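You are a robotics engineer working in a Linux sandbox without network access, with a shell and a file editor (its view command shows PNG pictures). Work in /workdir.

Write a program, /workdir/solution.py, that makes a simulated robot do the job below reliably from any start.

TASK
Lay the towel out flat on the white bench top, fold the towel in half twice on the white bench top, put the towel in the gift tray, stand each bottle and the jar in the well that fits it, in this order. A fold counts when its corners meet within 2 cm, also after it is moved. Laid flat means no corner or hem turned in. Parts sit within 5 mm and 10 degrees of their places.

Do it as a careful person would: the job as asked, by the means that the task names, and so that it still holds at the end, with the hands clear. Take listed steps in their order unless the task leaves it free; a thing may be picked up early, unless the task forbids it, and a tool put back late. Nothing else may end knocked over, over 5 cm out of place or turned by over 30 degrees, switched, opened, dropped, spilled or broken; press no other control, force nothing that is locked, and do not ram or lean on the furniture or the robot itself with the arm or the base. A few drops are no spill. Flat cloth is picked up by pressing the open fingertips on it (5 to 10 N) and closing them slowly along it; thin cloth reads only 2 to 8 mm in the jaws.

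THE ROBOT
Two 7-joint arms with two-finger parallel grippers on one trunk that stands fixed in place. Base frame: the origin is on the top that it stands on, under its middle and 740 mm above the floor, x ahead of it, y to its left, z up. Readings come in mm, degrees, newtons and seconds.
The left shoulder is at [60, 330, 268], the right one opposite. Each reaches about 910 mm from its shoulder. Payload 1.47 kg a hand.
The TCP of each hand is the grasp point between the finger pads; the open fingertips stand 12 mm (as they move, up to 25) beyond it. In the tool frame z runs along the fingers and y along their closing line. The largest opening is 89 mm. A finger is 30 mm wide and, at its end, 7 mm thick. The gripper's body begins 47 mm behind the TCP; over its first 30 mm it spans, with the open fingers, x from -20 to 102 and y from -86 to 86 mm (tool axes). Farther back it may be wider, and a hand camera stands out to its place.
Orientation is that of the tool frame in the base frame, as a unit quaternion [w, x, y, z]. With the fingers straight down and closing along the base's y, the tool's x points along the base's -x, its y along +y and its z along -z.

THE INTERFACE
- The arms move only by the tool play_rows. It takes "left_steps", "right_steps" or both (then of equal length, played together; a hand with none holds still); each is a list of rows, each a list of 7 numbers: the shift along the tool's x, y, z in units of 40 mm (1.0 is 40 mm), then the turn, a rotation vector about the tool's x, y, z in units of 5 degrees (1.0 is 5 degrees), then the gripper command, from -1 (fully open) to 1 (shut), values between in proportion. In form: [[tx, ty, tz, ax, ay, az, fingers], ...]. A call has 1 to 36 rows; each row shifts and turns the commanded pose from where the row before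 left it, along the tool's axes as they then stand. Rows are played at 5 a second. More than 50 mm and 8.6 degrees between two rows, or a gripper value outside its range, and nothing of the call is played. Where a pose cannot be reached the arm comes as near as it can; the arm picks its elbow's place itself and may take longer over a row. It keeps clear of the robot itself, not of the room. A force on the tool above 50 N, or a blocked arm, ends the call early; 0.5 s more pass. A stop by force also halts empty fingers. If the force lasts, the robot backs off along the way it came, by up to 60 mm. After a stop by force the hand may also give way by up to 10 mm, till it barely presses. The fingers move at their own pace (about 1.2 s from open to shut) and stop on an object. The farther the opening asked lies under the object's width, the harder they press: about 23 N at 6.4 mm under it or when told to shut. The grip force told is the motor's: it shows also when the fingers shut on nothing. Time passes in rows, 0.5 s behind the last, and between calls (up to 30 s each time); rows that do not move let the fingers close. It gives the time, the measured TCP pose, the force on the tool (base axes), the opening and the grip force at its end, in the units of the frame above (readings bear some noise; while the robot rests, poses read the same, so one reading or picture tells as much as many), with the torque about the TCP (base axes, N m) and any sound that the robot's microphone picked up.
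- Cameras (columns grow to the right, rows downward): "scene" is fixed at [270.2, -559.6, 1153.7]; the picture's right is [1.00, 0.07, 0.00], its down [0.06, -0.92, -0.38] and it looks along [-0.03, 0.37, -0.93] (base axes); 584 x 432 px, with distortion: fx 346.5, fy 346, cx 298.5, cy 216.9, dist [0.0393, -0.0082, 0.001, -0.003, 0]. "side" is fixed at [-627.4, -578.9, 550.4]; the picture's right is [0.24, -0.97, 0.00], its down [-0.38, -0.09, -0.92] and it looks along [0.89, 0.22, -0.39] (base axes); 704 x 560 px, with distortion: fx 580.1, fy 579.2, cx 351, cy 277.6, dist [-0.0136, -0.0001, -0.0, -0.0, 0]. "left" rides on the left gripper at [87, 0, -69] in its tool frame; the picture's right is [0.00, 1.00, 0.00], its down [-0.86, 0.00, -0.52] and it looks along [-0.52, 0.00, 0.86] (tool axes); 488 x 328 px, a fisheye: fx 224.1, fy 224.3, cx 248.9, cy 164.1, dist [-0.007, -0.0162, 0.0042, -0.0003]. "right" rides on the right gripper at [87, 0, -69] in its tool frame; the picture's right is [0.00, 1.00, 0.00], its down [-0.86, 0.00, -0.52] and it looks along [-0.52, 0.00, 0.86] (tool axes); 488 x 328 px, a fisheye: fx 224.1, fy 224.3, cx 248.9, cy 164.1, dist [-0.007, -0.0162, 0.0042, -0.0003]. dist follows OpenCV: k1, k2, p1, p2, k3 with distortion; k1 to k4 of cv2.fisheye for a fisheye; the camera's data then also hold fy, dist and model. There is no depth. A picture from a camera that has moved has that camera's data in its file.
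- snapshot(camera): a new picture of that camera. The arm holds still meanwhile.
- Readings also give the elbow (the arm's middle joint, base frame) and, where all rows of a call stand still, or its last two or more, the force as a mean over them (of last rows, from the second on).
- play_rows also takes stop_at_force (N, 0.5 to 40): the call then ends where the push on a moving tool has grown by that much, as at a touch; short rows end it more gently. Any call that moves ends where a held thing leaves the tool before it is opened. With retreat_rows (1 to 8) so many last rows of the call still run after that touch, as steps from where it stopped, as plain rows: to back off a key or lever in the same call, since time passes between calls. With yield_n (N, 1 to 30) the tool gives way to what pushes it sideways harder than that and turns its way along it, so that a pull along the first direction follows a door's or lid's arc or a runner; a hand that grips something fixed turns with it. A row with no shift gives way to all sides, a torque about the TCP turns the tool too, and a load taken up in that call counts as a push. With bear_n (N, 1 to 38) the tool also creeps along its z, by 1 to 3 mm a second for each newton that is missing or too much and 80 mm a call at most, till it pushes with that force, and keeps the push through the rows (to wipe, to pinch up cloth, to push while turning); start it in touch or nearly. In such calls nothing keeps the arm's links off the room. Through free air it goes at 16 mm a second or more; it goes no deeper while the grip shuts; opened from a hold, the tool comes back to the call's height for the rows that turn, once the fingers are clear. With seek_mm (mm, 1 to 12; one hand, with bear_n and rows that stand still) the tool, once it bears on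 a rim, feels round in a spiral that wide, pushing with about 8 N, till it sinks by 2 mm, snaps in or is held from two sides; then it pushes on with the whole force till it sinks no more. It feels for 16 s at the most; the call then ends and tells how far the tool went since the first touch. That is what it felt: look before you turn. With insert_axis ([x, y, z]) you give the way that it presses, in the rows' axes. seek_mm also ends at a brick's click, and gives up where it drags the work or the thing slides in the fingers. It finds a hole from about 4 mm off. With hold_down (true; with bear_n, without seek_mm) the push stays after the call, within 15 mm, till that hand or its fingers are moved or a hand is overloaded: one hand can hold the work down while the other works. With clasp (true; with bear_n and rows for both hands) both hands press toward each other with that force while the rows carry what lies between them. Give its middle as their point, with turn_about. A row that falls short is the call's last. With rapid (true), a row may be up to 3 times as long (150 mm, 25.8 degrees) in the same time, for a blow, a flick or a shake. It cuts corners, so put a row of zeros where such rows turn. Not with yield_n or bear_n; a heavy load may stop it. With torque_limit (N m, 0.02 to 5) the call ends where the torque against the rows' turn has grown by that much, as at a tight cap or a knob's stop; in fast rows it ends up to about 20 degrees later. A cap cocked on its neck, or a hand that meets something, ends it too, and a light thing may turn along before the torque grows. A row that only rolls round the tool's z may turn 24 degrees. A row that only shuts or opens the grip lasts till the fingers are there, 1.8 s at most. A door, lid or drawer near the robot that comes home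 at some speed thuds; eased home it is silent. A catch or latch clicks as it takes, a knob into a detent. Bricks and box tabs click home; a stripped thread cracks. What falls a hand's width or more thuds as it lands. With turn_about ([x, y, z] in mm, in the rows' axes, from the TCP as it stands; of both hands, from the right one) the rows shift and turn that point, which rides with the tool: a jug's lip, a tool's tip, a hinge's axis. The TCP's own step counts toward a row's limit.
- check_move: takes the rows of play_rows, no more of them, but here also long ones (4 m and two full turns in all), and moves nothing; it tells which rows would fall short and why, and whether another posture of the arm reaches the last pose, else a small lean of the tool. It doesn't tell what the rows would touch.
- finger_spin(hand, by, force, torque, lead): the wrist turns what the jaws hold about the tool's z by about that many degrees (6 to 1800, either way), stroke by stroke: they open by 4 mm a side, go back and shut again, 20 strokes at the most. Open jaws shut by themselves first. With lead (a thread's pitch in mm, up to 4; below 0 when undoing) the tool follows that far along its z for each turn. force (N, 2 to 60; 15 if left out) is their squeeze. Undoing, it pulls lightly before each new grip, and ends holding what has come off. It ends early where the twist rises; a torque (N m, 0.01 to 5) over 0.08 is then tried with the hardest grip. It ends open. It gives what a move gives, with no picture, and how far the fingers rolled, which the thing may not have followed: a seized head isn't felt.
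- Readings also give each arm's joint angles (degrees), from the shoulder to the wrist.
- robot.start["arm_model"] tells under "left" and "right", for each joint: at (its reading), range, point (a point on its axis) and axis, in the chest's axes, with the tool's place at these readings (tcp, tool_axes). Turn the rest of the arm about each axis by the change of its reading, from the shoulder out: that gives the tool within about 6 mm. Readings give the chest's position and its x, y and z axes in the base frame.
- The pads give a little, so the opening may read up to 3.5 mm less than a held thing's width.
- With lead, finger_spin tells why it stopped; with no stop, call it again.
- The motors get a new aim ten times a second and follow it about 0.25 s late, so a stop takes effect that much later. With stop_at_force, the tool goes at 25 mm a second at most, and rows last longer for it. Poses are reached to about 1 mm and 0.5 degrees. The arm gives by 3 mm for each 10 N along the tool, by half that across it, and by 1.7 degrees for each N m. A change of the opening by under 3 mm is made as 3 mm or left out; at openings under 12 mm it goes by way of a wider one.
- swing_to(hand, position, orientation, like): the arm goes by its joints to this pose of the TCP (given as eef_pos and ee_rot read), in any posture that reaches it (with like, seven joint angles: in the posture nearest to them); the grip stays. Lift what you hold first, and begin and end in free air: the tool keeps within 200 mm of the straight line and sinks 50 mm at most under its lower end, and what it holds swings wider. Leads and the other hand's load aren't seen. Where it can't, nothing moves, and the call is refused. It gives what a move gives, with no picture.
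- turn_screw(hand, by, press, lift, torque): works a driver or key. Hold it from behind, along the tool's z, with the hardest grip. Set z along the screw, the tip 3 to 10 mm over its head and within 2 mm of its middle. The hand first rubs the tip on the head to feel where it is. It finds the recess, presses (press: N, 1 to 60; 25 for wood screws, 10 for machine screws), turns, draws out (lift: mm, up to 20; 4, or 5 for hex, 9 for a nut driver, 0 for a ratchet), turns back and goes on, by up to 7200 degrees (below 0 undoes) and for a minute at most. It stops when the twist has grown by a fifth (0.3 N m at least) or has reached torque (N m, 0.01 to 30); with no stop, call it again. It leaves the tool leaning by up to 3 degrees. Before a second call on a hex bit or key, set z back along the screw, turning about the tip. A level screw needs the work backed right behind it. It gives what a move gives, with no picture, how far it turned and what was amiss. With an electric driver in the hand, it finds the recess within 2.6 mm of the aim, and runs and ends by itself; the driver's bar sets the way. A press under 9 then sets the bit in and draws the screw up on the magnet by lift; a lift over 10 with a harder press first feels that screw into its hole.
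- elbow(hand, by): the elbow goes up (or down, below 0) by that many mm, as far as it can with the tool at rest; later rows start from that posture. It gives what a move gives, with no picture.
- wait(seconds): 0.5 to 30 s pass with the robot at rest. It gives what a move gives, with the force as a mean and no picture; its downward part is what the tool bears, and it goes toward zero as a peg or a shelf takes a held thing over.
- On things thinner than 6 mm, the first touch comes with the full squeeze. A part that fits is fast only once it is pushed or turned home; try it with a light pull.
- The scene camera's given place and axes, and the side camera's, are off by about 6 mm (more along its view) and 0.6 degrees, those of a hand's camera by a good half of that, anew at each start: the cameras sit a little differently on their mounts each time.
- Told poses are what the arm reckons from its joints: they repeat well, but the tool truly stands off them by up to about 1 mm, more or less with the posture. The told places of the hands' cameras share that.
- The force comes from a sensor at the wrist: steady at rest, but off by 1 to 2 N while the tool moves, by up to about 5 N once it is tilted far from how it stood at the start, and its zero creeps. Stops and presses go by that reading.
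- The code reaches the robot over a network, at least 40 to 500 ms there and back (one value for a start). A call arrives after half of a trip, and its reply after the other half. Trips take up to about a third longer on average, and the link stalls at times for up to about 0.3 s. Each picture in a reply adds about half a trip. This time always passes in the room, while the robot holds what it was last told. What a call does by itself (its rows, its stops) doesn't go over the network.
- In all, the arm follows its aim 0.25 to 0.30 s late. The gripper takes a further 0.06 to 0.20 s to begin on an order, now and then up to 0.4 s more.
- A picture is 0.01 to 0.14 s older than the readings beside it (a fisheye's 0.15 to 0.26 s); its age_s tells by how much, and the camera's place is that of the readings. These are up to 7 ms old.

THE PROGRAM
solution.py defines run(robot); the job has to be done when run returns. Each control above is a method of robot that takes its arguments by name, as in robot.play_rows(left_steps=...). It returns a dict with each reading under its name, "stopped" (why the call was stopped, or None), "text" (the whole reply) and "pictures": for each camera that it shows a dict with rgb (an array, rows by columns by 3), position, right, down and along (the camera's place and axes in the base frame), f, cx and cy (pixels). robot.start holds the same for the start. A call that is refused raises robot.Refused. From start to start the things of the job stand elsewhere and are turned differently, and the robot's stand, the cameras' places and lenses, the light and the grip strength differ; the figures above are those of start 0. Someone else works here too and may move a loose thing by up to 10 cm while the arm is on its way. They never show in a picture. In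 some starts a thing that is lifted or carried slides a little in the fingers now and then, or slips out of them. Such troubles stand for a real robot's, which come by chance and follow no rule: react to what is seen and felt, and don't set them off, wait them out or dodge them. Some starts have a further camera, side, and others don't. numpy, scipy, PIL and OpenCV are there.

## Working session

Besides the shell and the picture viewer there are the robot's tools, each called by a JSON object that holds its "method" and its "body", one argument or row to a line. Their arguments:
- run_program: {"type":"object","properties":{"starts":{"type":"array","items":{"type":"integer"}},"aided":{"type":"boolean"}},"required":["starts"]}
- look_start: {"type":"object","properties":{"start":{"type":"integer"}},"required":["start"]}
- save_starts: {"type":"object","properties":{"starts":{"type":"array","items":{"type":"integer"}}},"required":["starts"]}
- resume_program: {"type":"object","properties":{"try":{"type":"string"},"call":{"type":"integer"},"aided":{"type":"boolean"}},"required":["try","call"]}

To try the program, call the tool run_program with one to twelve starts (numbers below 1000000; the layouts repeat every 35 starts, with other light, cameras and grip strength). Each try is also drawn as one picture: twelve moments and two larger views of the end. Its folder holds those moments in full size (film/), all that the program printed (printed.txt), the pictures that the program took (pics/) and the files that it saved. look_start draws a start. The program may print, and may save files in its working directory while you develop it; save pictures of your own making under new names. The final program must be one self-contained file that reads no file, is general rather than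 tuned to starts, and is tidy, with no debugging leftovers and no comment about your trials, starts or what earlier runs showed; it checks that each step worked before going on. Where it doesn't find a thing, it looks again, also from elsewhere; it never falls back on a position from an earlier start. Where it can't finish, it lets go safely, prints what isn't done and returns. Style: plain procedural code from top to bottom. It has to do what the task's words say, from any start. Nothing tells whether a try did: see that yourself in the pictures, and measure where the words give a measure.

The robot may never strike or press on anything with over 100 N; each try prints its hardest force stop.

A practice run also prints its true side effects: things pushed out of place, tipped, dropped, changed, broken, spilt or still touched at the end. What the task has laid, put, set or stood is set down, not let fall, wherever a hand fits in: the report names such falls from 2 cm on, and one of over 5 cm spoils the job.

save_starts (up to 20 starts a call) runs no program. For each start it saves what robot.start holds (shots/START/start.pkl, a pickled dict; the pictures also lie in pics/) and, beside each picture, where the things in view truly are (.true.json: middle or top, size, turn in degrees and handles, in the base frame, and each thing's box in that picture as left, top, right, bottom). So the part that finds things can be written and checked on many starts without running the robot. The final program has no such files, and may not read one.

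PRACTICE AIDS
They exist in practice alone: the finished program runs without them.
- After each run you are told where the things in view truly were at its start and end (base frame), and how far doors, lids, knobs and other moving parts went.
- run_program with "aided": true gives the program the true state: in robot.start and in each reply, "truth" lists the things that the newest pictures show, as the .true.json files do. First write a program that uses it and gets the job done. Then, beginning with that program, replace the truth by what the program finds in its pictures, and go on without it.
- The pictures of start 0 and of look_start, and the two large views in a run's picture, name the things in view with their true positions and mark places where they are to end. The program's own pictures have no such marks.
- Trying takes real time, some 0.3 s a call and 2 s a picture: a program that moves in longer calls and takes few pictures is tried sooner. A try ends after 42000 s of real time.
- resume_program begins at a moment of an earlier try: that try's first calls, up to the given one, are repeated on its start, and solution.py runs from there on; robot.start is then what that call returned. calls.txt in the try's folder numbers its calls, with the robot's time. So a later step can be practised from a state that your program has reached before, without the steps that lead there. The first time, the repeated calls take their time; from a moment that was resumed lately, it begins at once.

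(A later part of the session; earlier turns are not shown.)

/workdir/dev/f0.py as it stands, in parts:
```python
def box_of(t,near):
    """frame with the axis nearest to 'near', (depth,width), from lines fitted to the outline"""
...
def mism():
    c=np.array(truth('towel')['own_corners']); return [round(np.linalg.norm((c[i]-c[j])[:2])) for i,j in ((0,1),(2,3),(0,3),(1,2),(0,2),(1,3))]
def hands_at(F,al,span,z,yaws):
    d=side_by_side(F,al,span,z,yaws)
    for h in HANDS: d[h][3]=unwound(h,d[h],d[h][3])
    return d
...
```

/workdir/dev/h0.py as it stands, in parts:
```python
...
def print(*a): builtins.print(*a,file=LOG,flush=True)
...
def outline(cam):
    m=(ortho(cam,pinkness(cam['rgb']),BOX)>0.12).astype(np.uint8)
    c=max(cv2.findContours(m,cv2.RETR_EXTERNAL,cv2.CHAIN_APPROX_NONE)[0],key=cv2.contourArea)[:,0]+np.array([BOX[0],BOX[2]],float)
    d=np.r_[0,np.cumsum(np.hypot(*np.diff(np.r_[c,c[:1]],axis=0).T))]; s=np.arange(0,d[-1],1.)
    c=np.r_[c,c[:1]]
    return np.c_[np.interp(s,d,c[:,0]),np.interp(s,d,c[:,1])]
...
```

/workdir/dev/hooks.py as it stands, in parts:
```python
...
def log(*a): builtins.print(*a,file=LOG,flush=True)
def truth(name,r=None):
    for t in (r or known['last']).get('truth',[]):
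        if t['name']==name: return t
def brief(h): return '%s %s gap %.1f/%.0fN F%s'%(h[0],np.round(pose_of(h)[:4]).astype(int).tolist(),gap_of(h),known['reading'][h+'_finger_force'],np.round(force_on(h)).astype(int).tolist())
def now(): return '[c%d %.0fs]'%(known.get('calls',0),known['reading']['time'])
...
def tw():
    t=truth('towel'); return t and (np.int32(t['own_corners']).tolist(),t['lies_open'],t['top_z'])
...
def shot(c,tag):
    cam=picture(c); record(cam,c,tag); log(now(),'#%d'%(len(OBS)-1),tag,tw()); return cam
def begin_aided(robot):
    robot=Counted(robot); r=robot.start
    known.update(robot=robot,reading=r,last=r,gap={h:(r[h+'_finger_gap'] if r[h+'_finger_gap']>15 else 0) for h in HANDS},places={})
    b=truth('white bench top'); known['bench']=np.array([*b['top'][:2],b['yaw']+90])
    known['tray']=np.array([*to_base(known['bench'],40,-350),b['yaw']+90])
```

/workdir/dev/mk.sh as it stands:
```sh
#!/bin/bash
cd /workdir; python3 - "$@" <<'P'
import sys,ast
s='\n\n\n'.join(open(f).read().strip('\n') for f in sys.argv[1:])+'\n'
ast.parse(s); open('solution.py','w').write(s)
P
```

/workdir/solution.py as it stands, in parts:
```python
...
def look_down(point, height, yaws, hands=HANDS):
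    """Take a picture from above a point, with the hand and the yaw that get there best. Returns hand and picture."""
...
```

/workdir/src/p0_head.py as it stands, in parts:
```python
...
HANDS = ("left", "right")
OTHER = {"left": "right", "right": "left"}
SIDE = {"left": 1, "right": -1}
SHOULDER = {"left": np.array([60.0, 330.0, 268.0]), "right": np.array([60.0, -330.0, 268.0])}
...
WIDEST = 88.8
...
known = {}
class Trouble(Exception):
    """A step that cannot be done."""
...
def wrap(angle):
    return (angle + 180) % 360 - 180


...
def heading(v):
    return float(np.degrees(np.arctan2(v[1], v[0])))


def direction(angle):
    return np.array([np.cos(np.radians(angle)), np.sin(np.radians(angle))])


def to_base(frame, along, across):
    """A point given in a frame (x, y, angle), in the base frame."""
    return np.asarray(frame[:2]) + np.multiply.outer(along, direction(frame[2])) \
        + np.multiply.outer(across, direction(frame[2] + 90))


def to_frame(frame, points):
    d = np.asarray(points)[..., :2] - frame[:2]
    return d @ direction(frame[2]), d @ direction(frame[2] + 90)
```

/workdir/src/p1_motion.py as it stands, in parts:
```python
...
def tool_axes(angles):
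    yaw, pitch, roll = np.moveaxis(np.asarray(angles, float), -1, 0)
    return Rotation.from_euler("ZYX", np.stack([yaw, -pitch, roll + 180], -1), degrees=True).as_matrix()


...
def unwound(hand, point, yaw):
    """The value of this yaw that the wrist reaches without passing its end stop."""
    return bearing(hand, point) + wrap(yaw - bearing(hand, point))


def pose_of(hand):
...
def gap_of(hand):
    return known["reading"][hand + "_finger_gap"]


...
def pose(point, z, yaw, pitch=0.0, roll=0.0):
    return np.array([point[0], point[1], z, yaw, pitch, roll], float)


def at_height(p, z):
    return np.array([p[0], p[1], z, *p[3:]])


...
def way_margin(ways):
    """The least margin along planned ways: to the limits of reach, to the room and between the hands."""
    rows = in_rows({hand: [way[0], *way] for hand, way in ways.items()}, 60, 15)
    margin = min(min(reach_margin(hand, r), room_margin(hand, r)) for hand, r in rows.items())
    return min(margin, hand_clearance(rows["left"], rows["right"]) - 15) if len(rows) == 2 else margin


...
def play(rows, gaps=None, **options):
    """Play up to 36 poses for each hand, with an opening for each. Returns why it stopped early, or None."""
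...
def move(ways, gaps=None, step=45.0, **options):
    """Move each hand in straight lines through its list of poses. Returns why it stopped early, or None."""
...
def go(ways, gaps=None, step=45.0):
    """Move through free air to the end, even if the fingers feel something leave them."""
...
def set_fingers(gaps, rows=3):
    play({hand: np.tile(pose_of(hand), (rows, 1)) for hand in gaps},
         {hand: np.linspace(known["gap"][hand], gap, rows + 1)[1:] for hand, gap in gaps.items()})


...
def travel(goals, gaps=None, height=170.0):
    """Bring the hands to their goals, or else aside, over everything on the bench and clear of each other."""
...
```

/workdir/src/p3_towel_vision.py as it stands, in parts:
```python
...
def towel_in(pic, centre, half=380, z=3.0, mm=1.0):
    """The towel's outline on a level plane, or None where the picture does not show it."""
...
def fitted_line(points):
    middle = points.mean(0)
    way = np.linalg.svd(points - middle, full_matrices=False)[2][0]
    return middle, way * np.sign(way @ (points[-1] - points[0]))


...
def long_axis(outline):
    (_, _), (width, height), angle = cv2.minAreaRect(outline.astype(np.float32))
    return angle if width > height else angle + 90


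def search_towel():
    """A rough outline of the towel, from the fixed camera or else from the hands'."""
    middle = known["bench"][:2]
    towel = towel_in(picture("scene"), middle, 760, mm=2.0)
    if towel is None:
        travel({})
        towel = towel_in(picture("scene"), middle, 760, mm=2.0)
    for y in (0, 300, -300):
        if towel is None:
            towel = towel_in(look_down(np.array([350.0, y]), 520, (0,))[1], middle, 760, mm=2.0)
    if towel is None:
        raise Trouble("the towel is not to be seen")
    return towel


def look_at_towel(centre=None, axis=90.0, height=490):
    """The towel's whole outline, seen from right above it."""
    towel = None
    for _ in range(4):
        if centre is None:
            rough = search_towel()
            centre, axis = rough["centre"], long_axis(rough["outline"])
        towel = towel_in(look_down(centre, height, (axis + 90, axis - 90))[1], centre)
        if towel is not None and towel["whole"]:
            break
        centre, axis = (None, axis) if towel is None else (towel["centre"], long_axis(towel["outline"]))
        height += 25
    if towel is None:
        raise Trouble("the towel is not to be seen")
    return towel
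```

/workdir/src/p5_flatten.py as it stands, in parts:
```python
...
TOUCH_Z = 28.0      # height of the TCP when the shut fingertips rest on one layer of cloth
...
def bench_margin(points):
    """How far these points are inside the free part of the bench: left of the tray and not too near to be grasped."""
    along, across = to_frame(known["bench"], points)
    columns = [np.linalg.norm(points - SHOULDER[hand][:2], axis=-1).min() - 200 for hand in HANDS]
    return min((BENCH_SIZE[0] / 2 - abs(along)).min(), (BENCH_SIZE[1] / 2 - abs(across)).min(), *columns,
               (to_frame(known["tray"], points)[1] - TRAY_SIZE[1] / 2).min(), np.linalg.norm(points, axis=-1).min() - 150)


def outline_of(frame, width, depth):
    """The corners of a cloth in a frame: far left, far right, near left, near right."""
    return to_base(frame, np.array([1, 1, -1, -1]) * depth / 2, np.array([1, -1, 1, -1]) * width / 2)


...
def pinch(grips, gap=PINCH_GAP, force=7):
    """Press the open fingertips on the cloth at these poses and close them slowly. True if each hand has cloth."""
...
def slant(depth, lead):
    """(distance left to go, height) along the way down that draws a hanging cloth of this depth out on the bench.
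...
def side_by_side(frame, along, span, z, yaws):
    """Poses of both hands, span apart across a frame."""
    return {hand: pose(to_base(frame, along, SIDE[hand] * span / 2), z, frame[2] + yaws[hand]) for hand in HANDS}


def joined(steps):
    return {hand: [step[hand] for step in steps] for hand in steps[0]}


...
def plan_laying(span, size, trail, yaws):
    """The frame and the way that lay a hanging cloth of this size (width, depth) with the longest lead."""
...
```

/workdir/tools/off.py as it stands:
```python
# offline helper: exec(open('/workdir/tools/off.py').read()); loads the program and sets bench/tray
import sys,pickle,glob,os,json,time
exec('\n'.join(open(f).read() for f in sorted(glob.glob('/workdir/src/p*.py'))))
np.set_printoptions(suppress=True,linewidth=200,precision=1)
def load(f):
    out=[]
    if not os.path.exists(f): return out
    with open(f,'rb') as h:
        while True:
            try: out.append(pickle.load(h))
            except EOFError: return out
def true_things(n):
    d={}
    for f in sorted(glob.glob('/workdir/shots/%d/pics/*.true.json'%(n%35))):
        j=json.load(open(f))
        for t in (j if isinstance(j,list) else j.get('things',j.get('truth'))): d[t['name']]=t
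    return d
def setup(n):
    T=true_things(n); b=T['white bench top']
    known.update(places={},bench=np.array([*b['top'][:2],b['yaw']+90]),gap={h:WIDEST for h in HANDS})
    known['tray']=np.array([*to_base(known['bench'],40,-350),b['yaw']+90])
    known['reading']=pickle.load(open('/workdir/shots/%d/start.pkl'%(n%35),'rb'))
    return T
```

View /workdir/view/a.png

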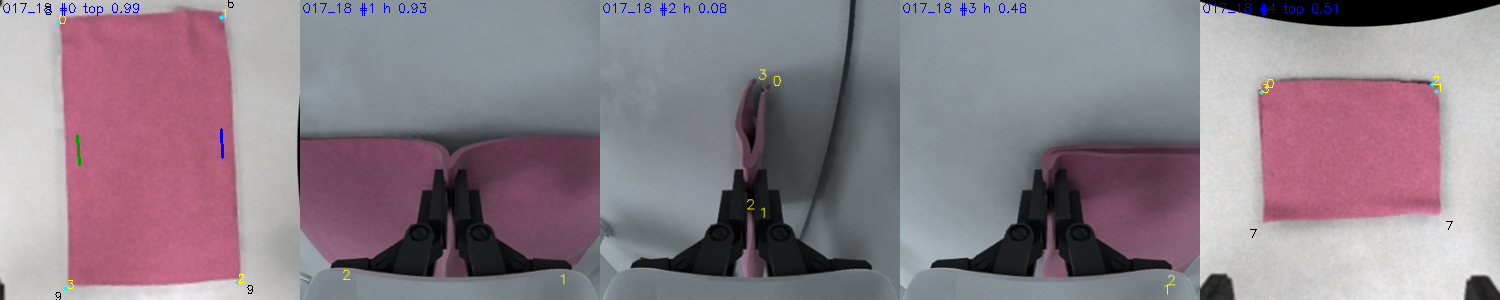

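```bash
cd /workdir
python3 - <<'E'
s=open('dev/f0.py').read()
a=s.index('def hands_at')
s=s[:a]+'''def hands_at(F,al,span,z,yaws,tilt=0):
    d=side_by_side(F,al-25*np.sin(np.radians(tilt)),span,z,yaws)
    for h in HANDS: d[h][3]=unwound(h,d[h],d[h][3]); d[h][5]=-SIDE[h]*tilt
    return d
def hang_fold(F,depth,width,trail,bias,gap,centre,lead=50,inset=20,tilt=0,zend=0,opening=24):
    yaws={'left':90,'right':-90}; span=width-2*inset; d=depth/2
    grips=hands_at(F,trail*bias,span,34,yaws); log('margin',way_margin({h:[g] for h,g in grips.items()}))
    pinch(grips,gap); log(tw())
    lay=joined([hands_at(F,centre+trail*(back-d/2+12),span,z+zend,yaws,trail*tilt*k) for (back,z),k in zip(slant(d-gap/2+8,lead),(0,0.3,1,1))]); log('margin',way_margin(lay))
    go(joined([hands_at(F,0,span,lay['left'][0][2]+12,yaws)]),step=25)
    go({h:lay[h][:1]*5 for h in HANDS},step=25); shot('left','h'); log(*[brief(h) for h in HANDS])
    go(lay,step=20); shot('left','h'); log(*[brief(h) for h in HANDS])
    here={h:pose_of(h) for h in HANDS}
    def off(h,side,back): 
        p=here[h].copy(); A=tool_axes(p[3:]); p[:3]+=A[:,1]*side*np.sign(A[2,1])-A[:,2]*back; return p
    o=opening
    play({h:np.array([off(h,k*(o-8)/2*(tilt>0),0) for k in (0.3,0.6,1,1,1)]) for h in HANDS},{h:[8+(o-8)*k for k in (0.3,0.6,1,1,1)] for h in HANDS}); log(tw())
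    go({h:[off(h,(o-8)/2*(tilt>0),50),np.array([*off(h,0,50)[:2],150,here[h][3],0,0])] for h in HANDS},step=25)
    return to_base(F,centre,0)
'''
open('dev/f0.py','w').write(s)
E
cat > dev/e9.py <<'E'
def run(robot):
    begin_aided(robot)
    t=look_at_towel(np.array([446.,0]),90)
    F,d,w=box_of(t,90); log(F,d,w)
    c=hang_fold(F,d,w,1,0,50,0,tilt=35)
    t=look_at_towel(c,0,400); log(mism())
    F,d,w=box_of(t,0); log(F,d,w)
    c=hang_fold(F,d,w,1,0,56,0,tilt=35,zend=4,opening=30)
    t=look_at_towel(c,90,350); log(mism(),box_of(t,0))
E
dev/mk.sh src/p*.py dev/hooks.py dev/f0.py dev/e9.py
```

```text
(no output)
```

{"method": "resume_program", "body": {
  "try": "012_start27",
  "call": 45,
  "aided": true
}}

```text
start 27: the program crashed; ended at 162 s after 10 calls; force stops 0; side effects: gt towel is still touched; picture: runs/018_start27/film.png
truly, at the start (base frame, mm): towel middle [295.0, -22.0, 19.0], its own corners [[291.0, -91.0, 3.0], [386.0, -9.0, 3.0], [184.0, 122.0, 3.0], [232.0, -136.0, 14.0]], 36% lying open; white bench top top [320.0, -250.0, 0.0], turned -90.0 degrees; tray top [328.0, -600.0, 5.0], turned -90.0 degrees; round conditioner bottle middle [305.0, -801.0, 44.0], turned -13.0 degrees; small shampoo bottle middle [417.0, -817.0, 51.0], turned -90.0 degrees; small mask jar middle [84.0, -781.0, 23.0], turned -1.0 degrees
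truly, at the end (base frame, mm): towel middle [446.0, 149.0, 111.0], its own corners [[586.0, 135.0, 13.0], [314.0, 167.0, 5.0], [310.0, 146.0, 9.0], [581.0, 120.0, 13.0]], 7% lying open; white bench top top [320.0, -250.0, 0.0], turned -90.0 degrees; tray top [328.0, -600.0, 5.0], turned -90.0 degrees; round conditioner bottle middle [305.0, -801.0, 44.0], turned -13.0 degrees; small shampoo bottle middle [417.0, -817.0, 51.0], turned -90.0 degrees; small mask jar middle [84.0, -781.0, 23.0], turned -1.0 degrees
Traceback (most recent call last):
  File "solution.py", line 866, in run
    c=hang_fold(F,d,w,1,0,50,0,tilt=35)
  File "solution.py", line 852, in hang_fold
    go(lay,step=20); shot('left','h'); log(*[brief(h) for h in HANDS])
    ~~^^^^^^^^^^^^^
  File "solution.py", line 218, in go
    stopped = move(ways, gaps, step)
  File "solution.py", line 209, in move
    stopped = play({hand: r[:36] for hand, r in rows.items()}, gaps, **options)
  File "solution.py", line 193, in play
    raise Trouble("the hands would meet")
<run_path>.Trouble: the hands would meet
```

```bash
cd /workdir; cat runs/018_*/log.txt | cut -c1-250; R=180 python3 tools/obsview.py view/a.png 6 270 all runs/018_start27:1,2,3,4,5,6
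```

```text
[c2 135s] #0 look area 0.98 True ([[587, 209, 3], [318, 218, 3], [314, -219, 3], [585, -214, 8]], 0.98, 9.0)
[441.9  -3.   89.2] 428.09970969125493 271.56917356117333
margin 5.784191094736769
[c7 156s]  pinch True l [326, -2, 49, -181] gap 4.4/25N F[0, 0, 0] r [558, -5, 48, 0] gap 4.4/25N F[1, 0, 0]
([[586, 192, 3], [310, 199, 3], [312, -200, 3], [584, -198, 8]], 0.93, 38.0)
margin -22.81965345004798
   SHORT [c9 159s] right hand out of reach, approached as far as the arm can: row 7 (row 7: the arm is stretched; short by 14.0 mm and 0.0 degrees)
[c10 162s] #1 h ([[587, 150, 12], [313, 168, 5], [310, 149, 9], [582, 133, 12]], 0.07, 228.0)
l [328, 160, 236, -181] gap 4.4/24N F[0, 0, 0] r [559, 143, 237, -1] gap 4.4/25N F[0, 0, 0]
```

View /workdir/view/a.png

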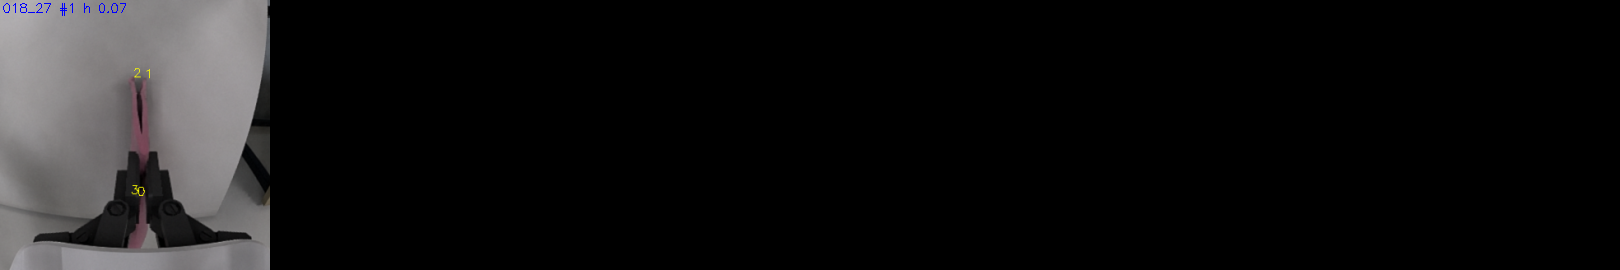

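```bash
cd /workdir && cat > src/p6_fold.py <<'E'
# ---------------------------------------------------------------- folding

CREASE_INSET = 20.0     # how far inside the cloth's edge a hand takes the crease
TILT = 35.0


def box_round(outline, near):
    """The rectangle that fits an outline: its frame, with the angle nearest to near, and its depth and width."""
    centre, _, angle = cv2.minAreaRect(outline.astype(np.float32))
    frame = np.array([*centre, near + wrap(4 * (angle - near)) / 4])
    for _ in range(3):
        along, across = to_frame(frame, outline)
        sides = [(sign * a > abs(a).max() - 30) & (abs(b) < abs(b).max() - 32)
                 for a, b in ((along, across), (across, along)) for sign in (1, -1)]
        if min(side.sum() for side in sides) < 10:
            return frame, np.ptp(along), np.ptp(across)
        turns = [wrap(4 * (heading(fitted_line(outline[side])[1]) - frame[2])) / 4 for side in sides]
        far, near_side, left, right = (np.median(v[side]) for v, side in zip((along, along, across, across), sides))
        frame = np.array([*to_base(frame, (far + near_side) / 2, (left + right) / 2),
                          frame[2] + np.average(turns, weights=[side.sum() ** 2 for side in sides])])
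    return frame, far - near_side, left - right


def measure_towel(centre, axis, height):
    """The towel's rectangle, with the frame along its longer side. Two opposite views cancel the camera's offset."""
    towel = look_at_towel(centre, axis, height)
    hand, axis = towel["hand"], long_axis(towel["outline"])
    yaws = [pose_of(hand)[3] + 180 + turn for turn in (0, 20, -20)]
    other = towel_in(look_down(towel["centre"], towel["picture"]["position"][2], yaws, [hand])[1], towel["centre"])
    boxes = [box_round(view["outline"], axis) for view in (towel, other) if view is not None and view["whole"]]
    frame, depth, width = (np.mean(values, axis=0) for values in zip(*boxes or [box_round(towel["outline"], axis)]))
    return {**towel, "frame": frame, "depth": depth, "width": width}


def on_crease(frame, along, span, z, yaws, tilt=0.0):
    """Poses of both hands on a line across a frame, with the fingers tilted toward its far side."""
    poses = side_by_side(frame, along - 25 * np.sin(np.radians(tilt)), span, z, yaws)
    for hand in HANDS:
        poses[hand][5] = -tilt * np.sin(np.radians(yaws[hand]))
    return poses


def crease_grips(frame, span):
    """The ways in which the two hands can take the ends of the line across a frame's middle, the best first."""
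    options = []
    for flip, cameras in itertools.product((0, 180), ((90, -90), (-90, -90), (90, 90))):
        turned = np.array([*frame[:2], wrap(frame[2] + flip)])
        yaws = {hand: unwound(hand, to_base(turned, 0, SIDE[hand] * span / 2), turned[2] + yaw) - turned[2]
                for hand, yaw in zip(HANDS, cameras)}
        if abs(turned[2]) < 115:
            way = joined([on_crease(turned, 0, span, z, yaws) for z in (TOUCH_Z, 130)])
            options.append((way_margin(way), turned, yaws))
    return sorted(options, key=lambda option: -option[0])


def folding_way(frame, target, depth, span, yaws, trail, lead):
    """Lift the crease until both halves hang, carry it over to the target and lay the halves down together."""
    down = [on_crease(target, trail * (back + 12 - depth / 4), span, z, yaws, trail * TILT * part)
            for (back, z), part in zip(slant(depth / 2 - 17, lead), (0, 0.2, 1, 1))]
    return joined([on_crease(frame, 0, span, depth / 2 + 35, yaws), *down])


def plan_fold(frame, depth, width, margin_after):
    """The grips, the way and the target that halve a cloth's depth, or None. margin_after rates a target."""
    span = width - 2 * CREASE_INSET
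    best = (0, None)
    for margin, turned, yaws in crease_grips(frame, span):
        targets = [np.array([x, y, turned[2] + turn]) for x, y, turn in
                   itertools.product(range(320, 481, 30), range(-180, 301, 30), range(-45, 46, 15))]
        targets.sort(key=lambda t: np.linalg.norm(t[:2] - frame[:2]) + 2 * abs(t[2] - turned[2]))
        for target in targets if margin > best[0] else []:
            rating = min(margin, bench_margin(outline_of(target, width, depth / 2)) - 15)
            for trail in (1, -1) if rating > best[0] else ():
                way = folding_way(turned, target, depth, span, yaws, trail, 50)
                start = min(rating, bench_margin(outline_of(target, width, depth / 2 + 80)), way_margin(way))
                if start > best[0]:
                    grips = on_crease(turned, 0, span, TOUCH_Z + 6, yaws)
                    best = max(best, (min(start, margin_after(target)), (grips, way, target)), key=lambda b: b[0])
            if best[0] > 15:
                return best[1]
    return best[1]
E
python3 - <<'E'
s=open('/workdir/src/p3_towel_vision.py').read()
s=s.replace('''        towel = towel_in(look_down(centre, height, (axis + 90, axis - 90))[1], centre)
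''','''        hand, pic = look_down(centre, height, (axis + 90, axis - 90))
        towel = towel_in(pic, centre)
''')
s=s.replace('''        raise Trouble("the towel is not to be seen")
    return towel
''','''        raise Trouble("the towel is not to be seen")
    return {**towel, "hand": hand}
''',2)
s=s.replace('''    return {**towel, "hand": hand}


def look_at''','''    return towel


def look_at''')
open('/workdir/src/p3_towel_vision.py','w').write(s)
E
cat > /tmp/t1.py <<'E'
exec(open('/workdir/tools/off.py').read())
seen=set()
for n in range(35):
    T=setup(n); key=tuple(known['bench'])
    if key in seen: continue
    seen.add(key)
    for tr in (1,-1):
        f,w=plan_laying(395,(440,272),tr,{'left':45,'right':-45}); t0=time.time()
        F=np.array([f[0],f[1],f[2]+90])
        after=lambda t: crease_grips(t+[0,0,90],178)[0][0]
        g=crease_grips(F,232)[0]
        p=plan_fold(F,437,272,after); s='%d %s flat %s grip %d'%(n,known['bench'],f,g[0])
        if p:
            s+=' -> %s m%d'%(p[2],way_margin(p[1]))
            q=plan_fold(p[2]+[0,0,90],272,218,lambda t: 650-np.linalg.norm(t[:2]-SHOULDER['right'][:2]))
            s+=' -> %s m%d'%(q[2],way_margin(q[1])) if q else ' NONE2'
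        else: s+=' NONE'
        print(s,round(time.time()-t0,1))
E
python3 /tmp/t1.py
```

```text
0 [320. -50.   0.] flat [400.   0.   0.] grip 4 NONE 6.9
0 [320. -50.   0.] flat [440.   0.   0.] grip -4 NONE 0.0
2 [ 270. -200.    0.] flat [400.   0.   0.] grip 4 NONE 8.7
2 [ 270. -200.    0.] flat [440.   0.   0.] grip -4 NONE 0.0
4 [320. 150.   0.] flat [400. 200.   0.] grip 12 NONE 1.9
4 [320. 150.   0.] flat [440. 200.   0.] grip -13 NONE 0.0
7 [320.  50.   0.] flat [420. 100.   0.] grip 20 -> [350.  30.  75.] m7 -> [350.  30.   0.] m37 2.6
7 [320.  50.   0.] flat [460. 100.   0.] grip 11 -> [380.   0.  75.] m5 -> [380.   0. -15.] m17 2.7
9 [ 332. -163.   45.] flat [400. -40.  30.] grip 35 -> [320. -30. -15.] m16 NONE2 2.1
9 [ 332. -163.   45.] flat [382.7 -50.   30. ] grip 48 -> [320. -30. -15.] m16 NONE2 3.4
13 [320. 200.   0.] flat [380. 240.   0.] grip -5 NONE 0.0
13 [320. 200.   0.] flat [440. 240.   0.] grip -43 NONE 0.0
15 [320. 100.   0.] flat [420. 140.   0.] grip 27 NONE 2.1
15 [320. 100.   0.] flat [460. 140.   0.] grip 13 NONE 2.1
16 [ 320. -250.    0.] flat [400.   0.   0.] grip 4 NONE 7.1
16 [ 320. -250.    0.] flat [440.   0.   0.] grip -4 NONE 0.0
21 [ 220. -150.    0.] flat [400.   0.   0.] grip 4 NONE 1.6
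21 [ 220. -150.    0.] flat [400.   0.   0.] grip 4 NONE 1.6
34 [262. -92.  45.] flat [400.  40.  45.] grip -26 NONE 0.0
34 [262. -92.  45.] flat [400.  40.  45.] grip -26 NONE 0.0
```

```bash
cd /workdir && python3 - <<'E'
s=open('src/p6_fold.py').read()
a=s.index('def on_crease')
s=s[:a]+'''def on_crease(frame, along, z, hold, tilt=0.0):
    """Poses of both hands on a line across a frame: wrists splayed apart, fingers tilted toward the far side."""
    poses = side_by_side(frame, along - 25 * np.sin(np.radians(tilt)), hold["span"], z, hold["yaws"])
    for hand in HANDS:
        sense = np.sin(np.radians(hold["yaws"][hand]))
        poses[hand][4:] = -hold["splay"][hand] * SIDE[hand] * sense, -tilt * sense
    return poses


def crease_holds(frame, span):
    """The ways in which two hands can take the ends of the line across a frame's middle, the best first."""
    holds = []
    for flip, cameras, splay in itertools.product((0, 180), ((90, -90), (-90, -90), (90, 90)), (0, 4, 8)):
        turned = np.array([*frame[:2], wrap(frame[2] + flip)])
        ends = {hand: to_base(turned, 0, SIDE[hand] * span / 2) for hand in HANDS}
        nearer = min(HANDS, key=lambda hand: np.linalg.norm(ends[hand]))
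        hold = {"frame": turned, "span": span, "splay": {nearer: splay, OTHER[nearer]: splay / 2},
                "yaws": {hand: unwound(hand, ends[hand], turned[2] + yaw) - turned[2] for hand, yaw in zip(HANDS, cameras)}}
        if abs(turned[2]) < 115:
            hold["margin"] = way_margin(joined([on_crease(turned, 0, z, hold) for z in (TOUCH_Z, 130)]))
            holds.append(hold)
    return sorted(holds, key=lambda hold: sum(hold["splay"].values()) - min(hold["margin"], 30))


def folding_way(hold, target, depth, trail):
    """Lift the crease until both halves hang, carry it over to the target and lay the halves down together."""
    down = [on_crease(target, trail * (back + 12 - depth / 4), z, hold, trail * TILT * part)
            for (back, z), part in zip(slant(depth / 2 - 17, 50), (0, 0.2, 1, 1))]
    return joined([on_crease(hold["frame"], 0, depth / 2 + 35, hold), *down])


def plan_fold(frame, depth, width, margin_after):
    """The hold, the way and the target that halve a cloth's depth, or None. margin_after rates a target."""
    best = (0, None)
    for hold in crease_holds(frame, width - 2 * CREASE_INSET):
        targets = [np.array([x, y, hold["frame"][2] + turn]) for x, y, turn in
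                   itertools.product(range(320, 481, 30), range(-180, 301, 30), range(-45, 46, 15))]
        targets.sort(key=lambda t: np.linalg.norm(t[:2] - frame[:2]) + 2 * abs(t[2] - hold["frame"][2]))
        for target in targets if hold["margin"] > best[0] else []:
            rating = min(hold["margin"], bench_margin(outline_of(target, width, depth / 2)) - 15)
            for trail in (1, -1) if rating > best[0] else ():
                way = folding_way(hold, target, depth, trail)
                margin = min(rating, bench_margin(outline_of(target, width, depth / 2 + 80)), way_margin(way))
                if margin > best[0]:
                    best = max(best, (min(margin, margin_after(target)), (hold, way, target)), key=lambda b: b[0])
            if best[0] > 12:
                return best[1]
    return best[1]
'''
open('src/p6_fold.py','w').write(s)
E
cat > /tmp/t1.py <<'E'
exec(open('/workdir/tools/off.py').read())
seen=set()
if len(sys.argv)>1: TILT=float(sys.argv[1])
for n in range(35):
    T=setup(n); key=tuple(known['bench'])
    if key in seen: continue
    seen.add(key)
    for tr in (1,-1):
        f,w=plan_laying(395,(440,272),tr,{'left':45,'right':-45}); t0=time.time()
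        F=np.array([f[0],f[1],f[2]+90])
        after=lambda t: crease_holds(t+[0,0,90],178)[0]['margin']
        g=crease_holds(F,232)[0]
        p=plan_fold(F,437,272,after); s='%d %s flat %s grip %d'%(n,known['bench'],f,g['margin'])
        if p:
            s+=' -> %s m%d s%d'%(p[2],way_margin(p[1]),max(p[0]['splay'].values()))
            q=plan_fold(p[2]+[0,0,90],272,218,lambda t: 650-np.linalg.norm(t[:2]-SHOULDER['right'][:2]))
            s+=' -> %s m%d s%d'%(q[2],way_margin(q[1]),max(q[0]['splay'].values())) if q else ' NONE2'
        else: s+=' NONE'
        print(s,round(time.time()-t0,1))
E
python3 /tmp/t1.py; echo; python3 /tmp/t1.py 0 | grep -c NONE
```

```text
0 [320. -50.   0.] flat [400.   0.   0.] grip 36 -> [380.   0.  60.] m19 s8 -> [380.   0. -15.] m16 s0 0.9
0 [320. -50.   0.] flat [440.   0.   0.] grip 27 -> [380.   0. -60.] m19 s8 -> [380.   0.  15.] m16 s0 2.1
2 [ 270. -200.    0.] flat [400.   0.   0.] grip 36 -> [350. -60.  60.] m17 s8 -> [350. -60. -15.] m22 s0 3.2
2 [ 270. -200.    0.] flat [440.   0.   0.] grip 27 -> [350.  30.  90.] m4 s8 -> [350.  30.   0.] m38 s0 4.2
4 [320. 150.   0.] flat [400. 200.   0.] grip 12 NONE 7.0
4 [320. 150.   0.] flat [440. 200.   0.] grip -13 NONE 0.1
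7 [320.  50.   0.] flat [420. 100.   0.] grip 34 -> [350.  30.  90.] m12 s4 -> [350.  30.   0.] m38 s0 0.3
7 [320.  50.   0.] flat [460. 100.   0.] grip 25 -> [380.   0.  75.] m5 s0 -> [380.   0. -15.] m17 s0 9.1
9 [ 332. -163.   45.] flat [400. -40.  30.] grip 35 -> [320. -30. -15.] m16 s0 -> [320.  60.  75.] m14 s4 0.5
9 [ 332. -163.   45.] flat [382.7 -50.   30. ] grip 48 -> [320. -30. -15.] m16 s0 -> [320.  60.  75.] m14 s4 0.5
13 [320. 200.   0.] flat [380. 240.   0.] grip -5 NONE 0.1
13 [320. 200.   0.] flat [440. 240.   0.] grip -19 NONE 0.1
15 [320. 100.   0.] flat [420. 140.   0.] grip 27 -> [350.  60.  60.] m8 s0 -> [380.  60. -15.] m8 s8 5.9
15 [320. 100.   0.] flat [460. 140.   0.] grip 13 NONE 5.7
16 [ 320. -250.    0.] flat [400.   0.   0.] grip 36 -> [380.   0.  60.] m19 s8 -> [380.   0. -15.] m16 s0 0.9
16 [ 320. -250.    0.] flat [440.   0.   0.] grip 27 -> [380.   0. -60.] m19 s8 -> [380.   0.  15.] m16 s0 1.8
21 [ 220. -150.    0.] flat [400.   0.   0.] grip 19 -> [350.  30.  90.] m7 s4 -> [350.  30.   0.] m12 s0 2.3
21 [ 220. -150.    0.] flat [400.   0.   0.] grip 19 -> [350.  30.  90.] m7 s4 -> [350.  30.   0.] m12 s0 3.4
34 [262. -92.  45.] flat [400.  40.  45.] grip -26 NONE 0.0
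34 [262. -92.  45.] flat [400.  40.  45.] grip -26 NONE 0.0

7
```

```bash
cd /workdir
cp src/p6_fold.py dev/p6_twohand.py
cat > dev/f0.py <<'E'
def mism():
    c=np.array(truth('towel')['own_corners']); return [round(np.linalg.norm((c[i]-c[j])[:2])) for i,j in ((0,1),(2,3),(0,3),(1,2),(0,2),(1,3))]
def at(F,al,ac,z,hand,yaw,tilt=0):
    p=to_base(F,al-25*np.sin(np.radians(tilt)),ac)
    return pose(p,z,unwound(hand,p,F[2]+yaw),0,-tilt*np.sin(np.radians(yaw)))
def release(hands,o=24):
    here={h:pose_of(h) for h in hands}; g0=max(gap_of(h) for h in hands)
    def off(h,side,back): 
        p=here[h].copy(); A=tool_axes(p[3:]); p[:3]+=A[:,1]*side*np.sign(A[2,1])*(abs(A[2,1])>0.1)-A[:,2]*back; return p
    ks=(0.3,0.6,1,1,1)
    play({h:np.array([off(h,k*(o-g0)/2,0) for k in ks]) for h in hands},{h:[g0+(o-g0)*k for k in ks] for h in hands})
    go({h:[off(h,(o-g0)/2,50),np.array([*off(h,0,50)[:2],150,here[h][3],0,0])] for h in hands},step=25)
def hang_fold(F,depth,holds,trail,gap,centre,bias=0,lead=50,tilt=0,zend=0,opening=24,extra=8):
    """holds: hand -> (across, yaw)"""
    d=depth/2; H=list(holds)[0]
    P=lambda al,z,t=0:{h:at(F,al,ac,z,h,yaw,t) for h,(ac,yaw) in holds.items()}
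    pinch(P(trail*bias,34),gap)
    lay=joined([P(centre+trail*(back-d/2+12),z+zend,trail*tilt*k) for (back,z),k in zip(slant(d-gap/2+extra,lead),(0,0.2,1,1))]); log('margin',way_margin(lay))
    go(joined([P(0,lay[H][0][2]+12)]),step=25)
    go({h:lay[h][:1]*5 for h in holds},step=25); shot(H,'h')
    go(lay,step=20); shot(H,'h'); log(*[brief(h) for h in holds])
    release(list(holds),opening)
    return to_base(F,centre,0)
E
cat > dev/e9.py <<'E'
def run(robot):
    begin_aided(robot)
    t=measure_towel(np.array([446.,0]),90,490); F=t['frame']; F[2]=wrap(2*(F[2]-90))/2; log(F,t['depth'],t['width'])
    s=t['depth']/2-20
    c=hang_fold(F,272,{'left':(s,90),'right':(-s,-90)},1,50,-20,tilt=35)
    t=measure_towel(c,90,400); log(mism()); F=t['frame']; F[2]=90+wrap(2*(F[2]-90))/2; log(F,t['depth'],t['width'])
    c=hang_fold(F,437,{'right':(-(t['width']/2-25),-90)},1,54,-80,tilt=35,zend=4,opening=32,lead=70,extra=20)
    t=look_at_towel(c,90,350); log(mism(),box_round(t['outline'],90))
E
dev/mk.sh src/p*.py dev/hooks.py dev/f0.py dev/e9.py
```

```text
(no output)
```

{"method": "resume_program", "body": {
  "try": "012_start27",
  "call": 45,
  "aided": true
}}

```text
start 27: the program ran to its end; ended at 225 s after 34 calls; force stops 0; side effects: none; picture: runs/019_start27/film.png
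truly, at the start (base frame, mm): towel middle [295.0, -22.0, 19.0], its own corners [[291.0, -91.0, 3.0], [386.0, -9.0, 3.0], [184.0, 122.0, 3.0], [232.0, -136.0, 14.0]], 36% lying open; white bench top top [320.0, -250.0, 0.0], turned -90.0 degrees; tray top [328.0, -600.0, 5.0], turned -90.0 degrees; round conditioner bottle middle [305.0, -801.0, 44.0], turned -13.0 degrees; small shampoo bottle middle [417.0, -817.0, 51.0], turned -90.0 degrees; small mask jar middle [84.0, -781.0, 23.0], turned -1.0 degrees
truly, at the end (base frame, mm): towel middle [451.0, -86.0, 14.0], its own corners [[543.0, 9.0, 3.0], [508.0, 18.0, 7.0], [500.0, 13.0, 3.0], [536.0, -25.0, 3.0]], 30% lying open; white bench top top [320.0, -250.0, 0.0], turned -90.0 degrees; tray top [328.0, -600.0, 5.0], turned -90.0 degrees; round conditioner bottle middle [305.0, -801.0, 44.0], turned -13.0 degrees; small shampoo bottle middle [417.0, -817.0, 51.0], turned -90.0 degrees; small mask jar middle [84.0, -781.0, 23.0], turned -1.0 degrees
```

```bash
cd /workdir; cat runs/019_*/log.txt | cut -c1-250; R=180 python3 tools/obsview.py view/a.png 6 270 all runs/019_start27:1,2,3,4,5,6
```

```text
[c2 135s] #0 look area 0.97 True ([[587, 209, 3], [318, 218, 3], [314, -219, 3], [585, -214, 8]], 0.98, 9.0)
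[441.8  -3.1  -0.8] 428.21238482349327 271.33967645044936
[c9 165s]  pinch True l [445, 191, 50, 89] gap 4.4/25N F[0, 0, 0] r [438, -197, 51, -91] gap 4.8/25N F[0, 0, 0]
margin 34.27811242702552
[c12 169s] #1 h ([[518, 216, 6], [529, 212, 29], [528, -219, 32], [513, -218, 3]], 0.2, 148.0)
[c14 176s] #2 h ([[507, 215, 3], [470, 212, 3], [460, -221, 6], [501, -220, 3]], 0.56, 25.0)
l [354, 191, 34, 89] gap 4.4/25N F[0, 0, 0] r [349, -196, 33, -91] gap 4.8/25N F[0, 0, 0]
[c18 186s] #3 look area 0.55 True ([[507, 215, 3], [470, 212, 3], [460, -221, 6], [501, -220, 3]], 0.56, 23.0)
[37, 41, 435, 433, 439, 433]
[437.3  -2.7  88.8] 434.5776905989957 151.79887583306953
[c25 208s]  pinch True r [488, -2, 51, -1] gap 7.6/21N F[0, 1, 0]
margin 56.462969624363836
[c28 213s] #4 h ([[554, 138, 45], [521, 115, 33], [513, 103, 31], [532, 124, 47]], 0.09, 248.0)
[c30 218s] #5 h ([[543, 8, 3], [508, 18, 7], [500, 13, 3], [536, -25, 3]], 0.29, 34.0)
r [485, -195, 37, -1] gap 7.2/21N F[0, -1, 0]
[c34 225s] #6 look area 0.31 True ([[543, 9, 3], [508, 18, 7], [500, 13, 3], [536, -25, 3]], 0.3, 34.0)
[36, 52, 35, 9, 43, 51] (array([454.4, -85. ,  81.4]), np.float64(229.68052584781074), np.float64(167.37654350255372))
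```

View /workdir/view/a.png

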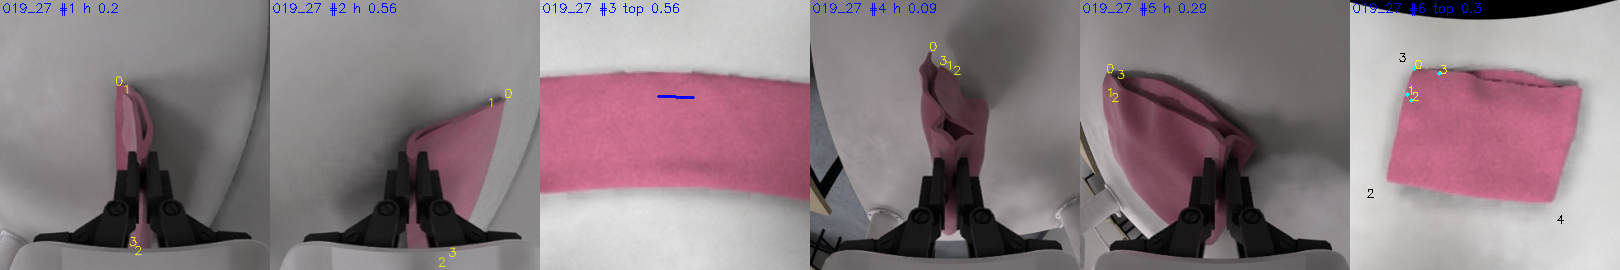

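```bash
cd /workdir && python3 - <<'E'
exec(open('/workdir/tools/off.py').read())
A=load('runs/019_start27/obs.pkl'); B=load('runs/015_start27/obs.pkl'); C=load('runs/014_start27/obs.pkl')
ims=[A[5]['cam']['rgb'][60:260,80:320],B[3]['cam']['rgb'][60:260,130:370],A[2]['cam']['rgb'][60:260,190:430]]
ims=[cv2.resize(np.clip(i*1.8,0,255).astype(np.uint8),None,fx=2.2,fy=2.2,interpolation=cv2.INTER_CUBIC) for i in ims]
cv2.imwrite('view/a.png',np.hstack(ims)[...,::-1])
print(A[0]['truth'])
E
```

```text
{'name': 'towel', 'centre': [446.0, -2.0, 3.0], 'corners': [[587.0, 209.0, 3.0], [318.0, 218.0, 3.0], [314.0, -219.0, 3.0], [585.0, -214.0, 8.0]], 'top_z': 9.0, 'own_corners': [[587.0, 209.0, 3.0], [318.0, 218.0, 3.0], [314.0, -219.0, 3.0], [585.0, -214.0, 8.0]], 'lies_open': 0.98}
```

View /workdir/view/a.png

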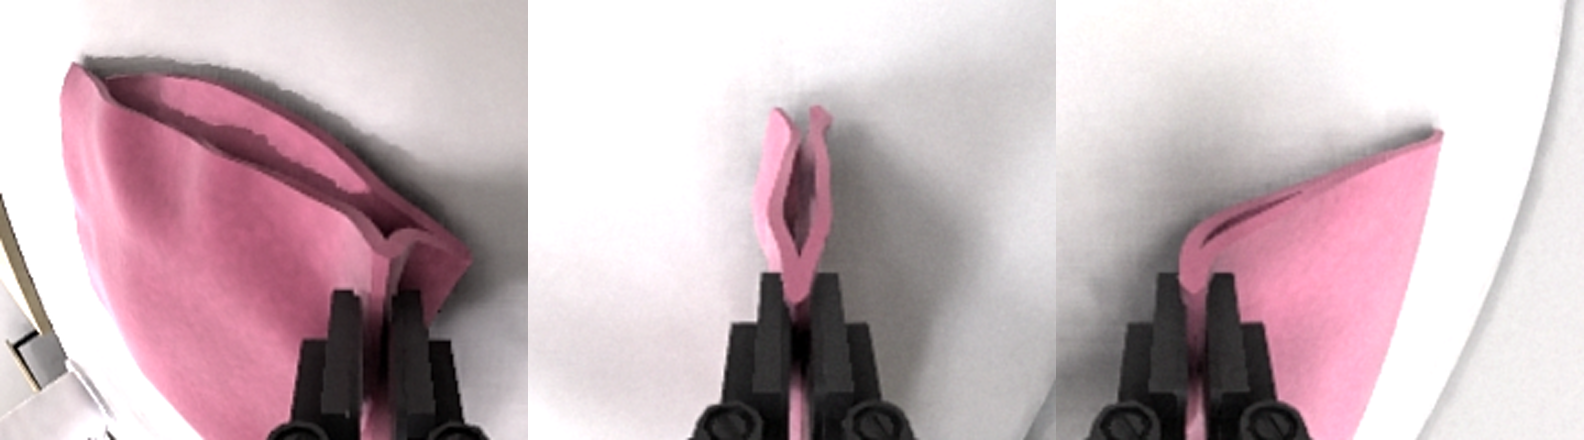

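```bash
cd /workdir
cat >> dev/f0.py <<'E'
def pinch2(hand,inner,out_dir,gap,yaw,force=7,z=36,slide=1.0):
    """inner: where the inner finger's face stands; the outer finger sweeps toward it"""
    P=lambda g,zz: pose(inner+direction(out_dir)*(gap/2+slide*(g-gap)/2),zz,yaw)
    travel({hand:P(gap,130)},{hand:gap},130); go({hand:[P(gap,65)]}); move({hand:[P(gap,z)]},step=14)
    play({hand:np.tile(pose_of(hand),(4,1))},bear_n=force); z0=pose_of(hand)[2]; log('   touch z %.1f'%z0)
    gs=np.r_[np.linspace(gap,0,11)[1:],0,0]; lag=np.r_[gap,gs[:-1]]
    play({hand:np.array([P(max(g,10),z0) for g in lag])},{hand:gs},bear_n=force)
    log(now(),'pinch2',brief(hand),tw())
    go({hand:[at_height(pose_of(hand),pose_of(hand)[2]+25)]})
E
cat > dev/e9.py <<'E'
def run(robot):
    begin_aided(robot); known['gap']={h:WIDEST for h in HANDS}
    H='right'; F=np.array([389.,-3,88.2]); half=212; ac=-15
    pinch2(H,to_base(F,half-51,ac),F[2],45,F[2]-90); shot(H,'h')
    a=half-54; 
    way=[at(F,al,ac,z,H,-90,t) for al,z,t in ((a-20,70,0),(25,165,5),(-30,165,15),(-a+25,65,35),(-a,40,35))]
    go({H:way[:3]},step=25); shot(H,'h'); go({H:way[3:]},step=20); shot(H,'h'); log(brief(H))
    set_fingers({H:26}); shot(H,'h')
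    p=pose_of(H); go({H:[pose(to_base(F,-a-90,ac),48,*p[3:])]},step=12); shot(H,'h')
    go({H:[pose(to_base(F,-a-90,ac),150,p[3])]})
    t=look_at_towel(to_base(F,-110,0),90,350); log(mism(),box_round(t['outline'],90))
E
dev/mk.sh src/p*.py dev/hooks.py dev/f0.py dev/e9.py
```

```text
(no output)
```

{"method": "resume_program", "body": {
  "try": "015_start27",
  "call": 62,
  "aided": true
}}

```text
start 27: the program ran to its end; ended at 206 s after 18 calls; force stops 0; side effects: none; picture: runs/020_start27/film.png
truly, at the start (base frame, mm): towel middle [295.0, -22.0, 19.0], its own corners [[291.0, -91.0, 3.0], [386.0, -9.0, 3.0], [184.0, 122.0, 3.0], [232.0, -136.0, 14.0]], 36% lying open; white bench top top [320.0, -250.0, 0.0], turned -90.0 degrees; tray top [328.0, -600.0, 5.0], turned -90.0 degrees; round conditioner bottle middle [305.0, -801.0, 44.0], turned -13.0 degrees; small shampoo bottle middle [417.0, -817.0, 51.0], turned -90.0 degrees; small mask jar middle [84.0, -781.0, 23.0], turned -1.0 degrees
truly, at the end (base frame, mm): towel middle [390.0, -92.0, 14.0], its own corners [[445.0, -165.0, 32.0], [455.0, -3.0, 14.0], [432.0, -229.0, 3.0], [445.0, -225.0, 12.0]], 30% lying open; white bench top top [320.0, -250.0, 0.0], turned -90.0 degrees; tray top [328.0, -600.0, 5.0], turned -90.0 degrees; round conditioner bottle middle [305.0, -801.0, 44.0], turned -13.0 degrees; small shampoo bottle middle [417.0, -817.0, 51.0], turned -90.0 degrees; small mask jar middle [84.0, -781.0, 23.0], turned -1.0 degrees
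```

```bash
cd /workdir; cat runs/020_*/log.txt | cut -c1-250; R=180 python3 tools/obsview.py view/a.png 6 270 all runs/020_start27
```

```text
   touch z 30.2
[c5 189s] pinch2 r [409, 166, 32, -2] gap 6.5/11N F[0, 2, 7] ([[456, 173, 3], [448, 186, 3], [432, -218, 3], [445, -214, 11]], 0.48, 29.0)
[c7 190s] #0 h ([[456, 168, 21], [450, 207, 3], [432, -218, 3], [445, -214, 11]], 0.49, 47.0)
[c9 193s] #1 h ([[450, -27, 138], [466, 28, 6], [432, -218, 3], [445, -214, 11]], 0.33, 158.0)
[c11 197s] #2 h ([[446, -150, 21], [455, -2, 15], [432, -224, 3], [445, -220, 11]], 0.29, 45.0)
r [399, -176, 40, -2] gap 4.8/24N F[0, 0, 0]
[c13 198s] #3 h ([[448, -156, 25], [455, -2, 15], [432, -227, 3], [445, -223, 11]], 0.3, 49.0)
[c15 201s] #4 h ([[445, -165, 32], [455, -3, 14], [432, -229, 3], [445, -225, 12]], 0.3, 46.0)
[c18 206s] #5 look area 0.31 True ([[445, -165, 32], [455, -3, 14], [432, -229, 3], [445, -225, 12]], 0.3, 46.0)
[162, 14, 60, 227, 65, 222] (array([382.4, -92.9,  85.5]), np.float64(271.4884545458184), np.float64(139.32377308424321))
```

View /workdir/view/a.png

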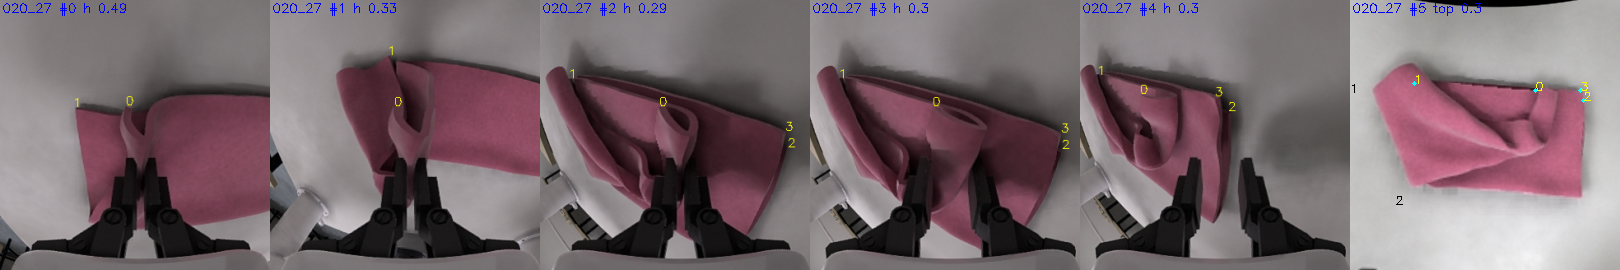

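```bash
cd /workdir
cat > dev/e9.py <<'E'
def run(robot):
    begin_aided(robot); known['gap']={h:WIDEST for h in HANDS}
    H='right'; F=np.array([389.,-4.5,88.2]); ac=-8
    P=lambda al,z,t=0: at(F,al,ac,z,H,-90,t)
    pinch({H:P(0,36)},56); shot(H,'h')
    go({H:[P(0,280),P(90,280)]+[P(90,280)]*5},step=25); shot(H,'h')
    go({H:[P(90,245),P(-20,165,15)]},step=20); shot(H,'h')
    go({H:[P(-150,55,50)]},step=20); shot(H,'h')
    go({H:[P(-200,36,52)]},step=15); shot(H,'h'); log(brief(H))
    release([H],28)
    t=look_at_towel(to_base(F,-100,0),90,350); log(mism(),box_round(t['outline'],90))
E
dev/mk.sh src/p*.py dev/hooks.py dev/f0.py dev/e9.py
```

```text
(no output)
```

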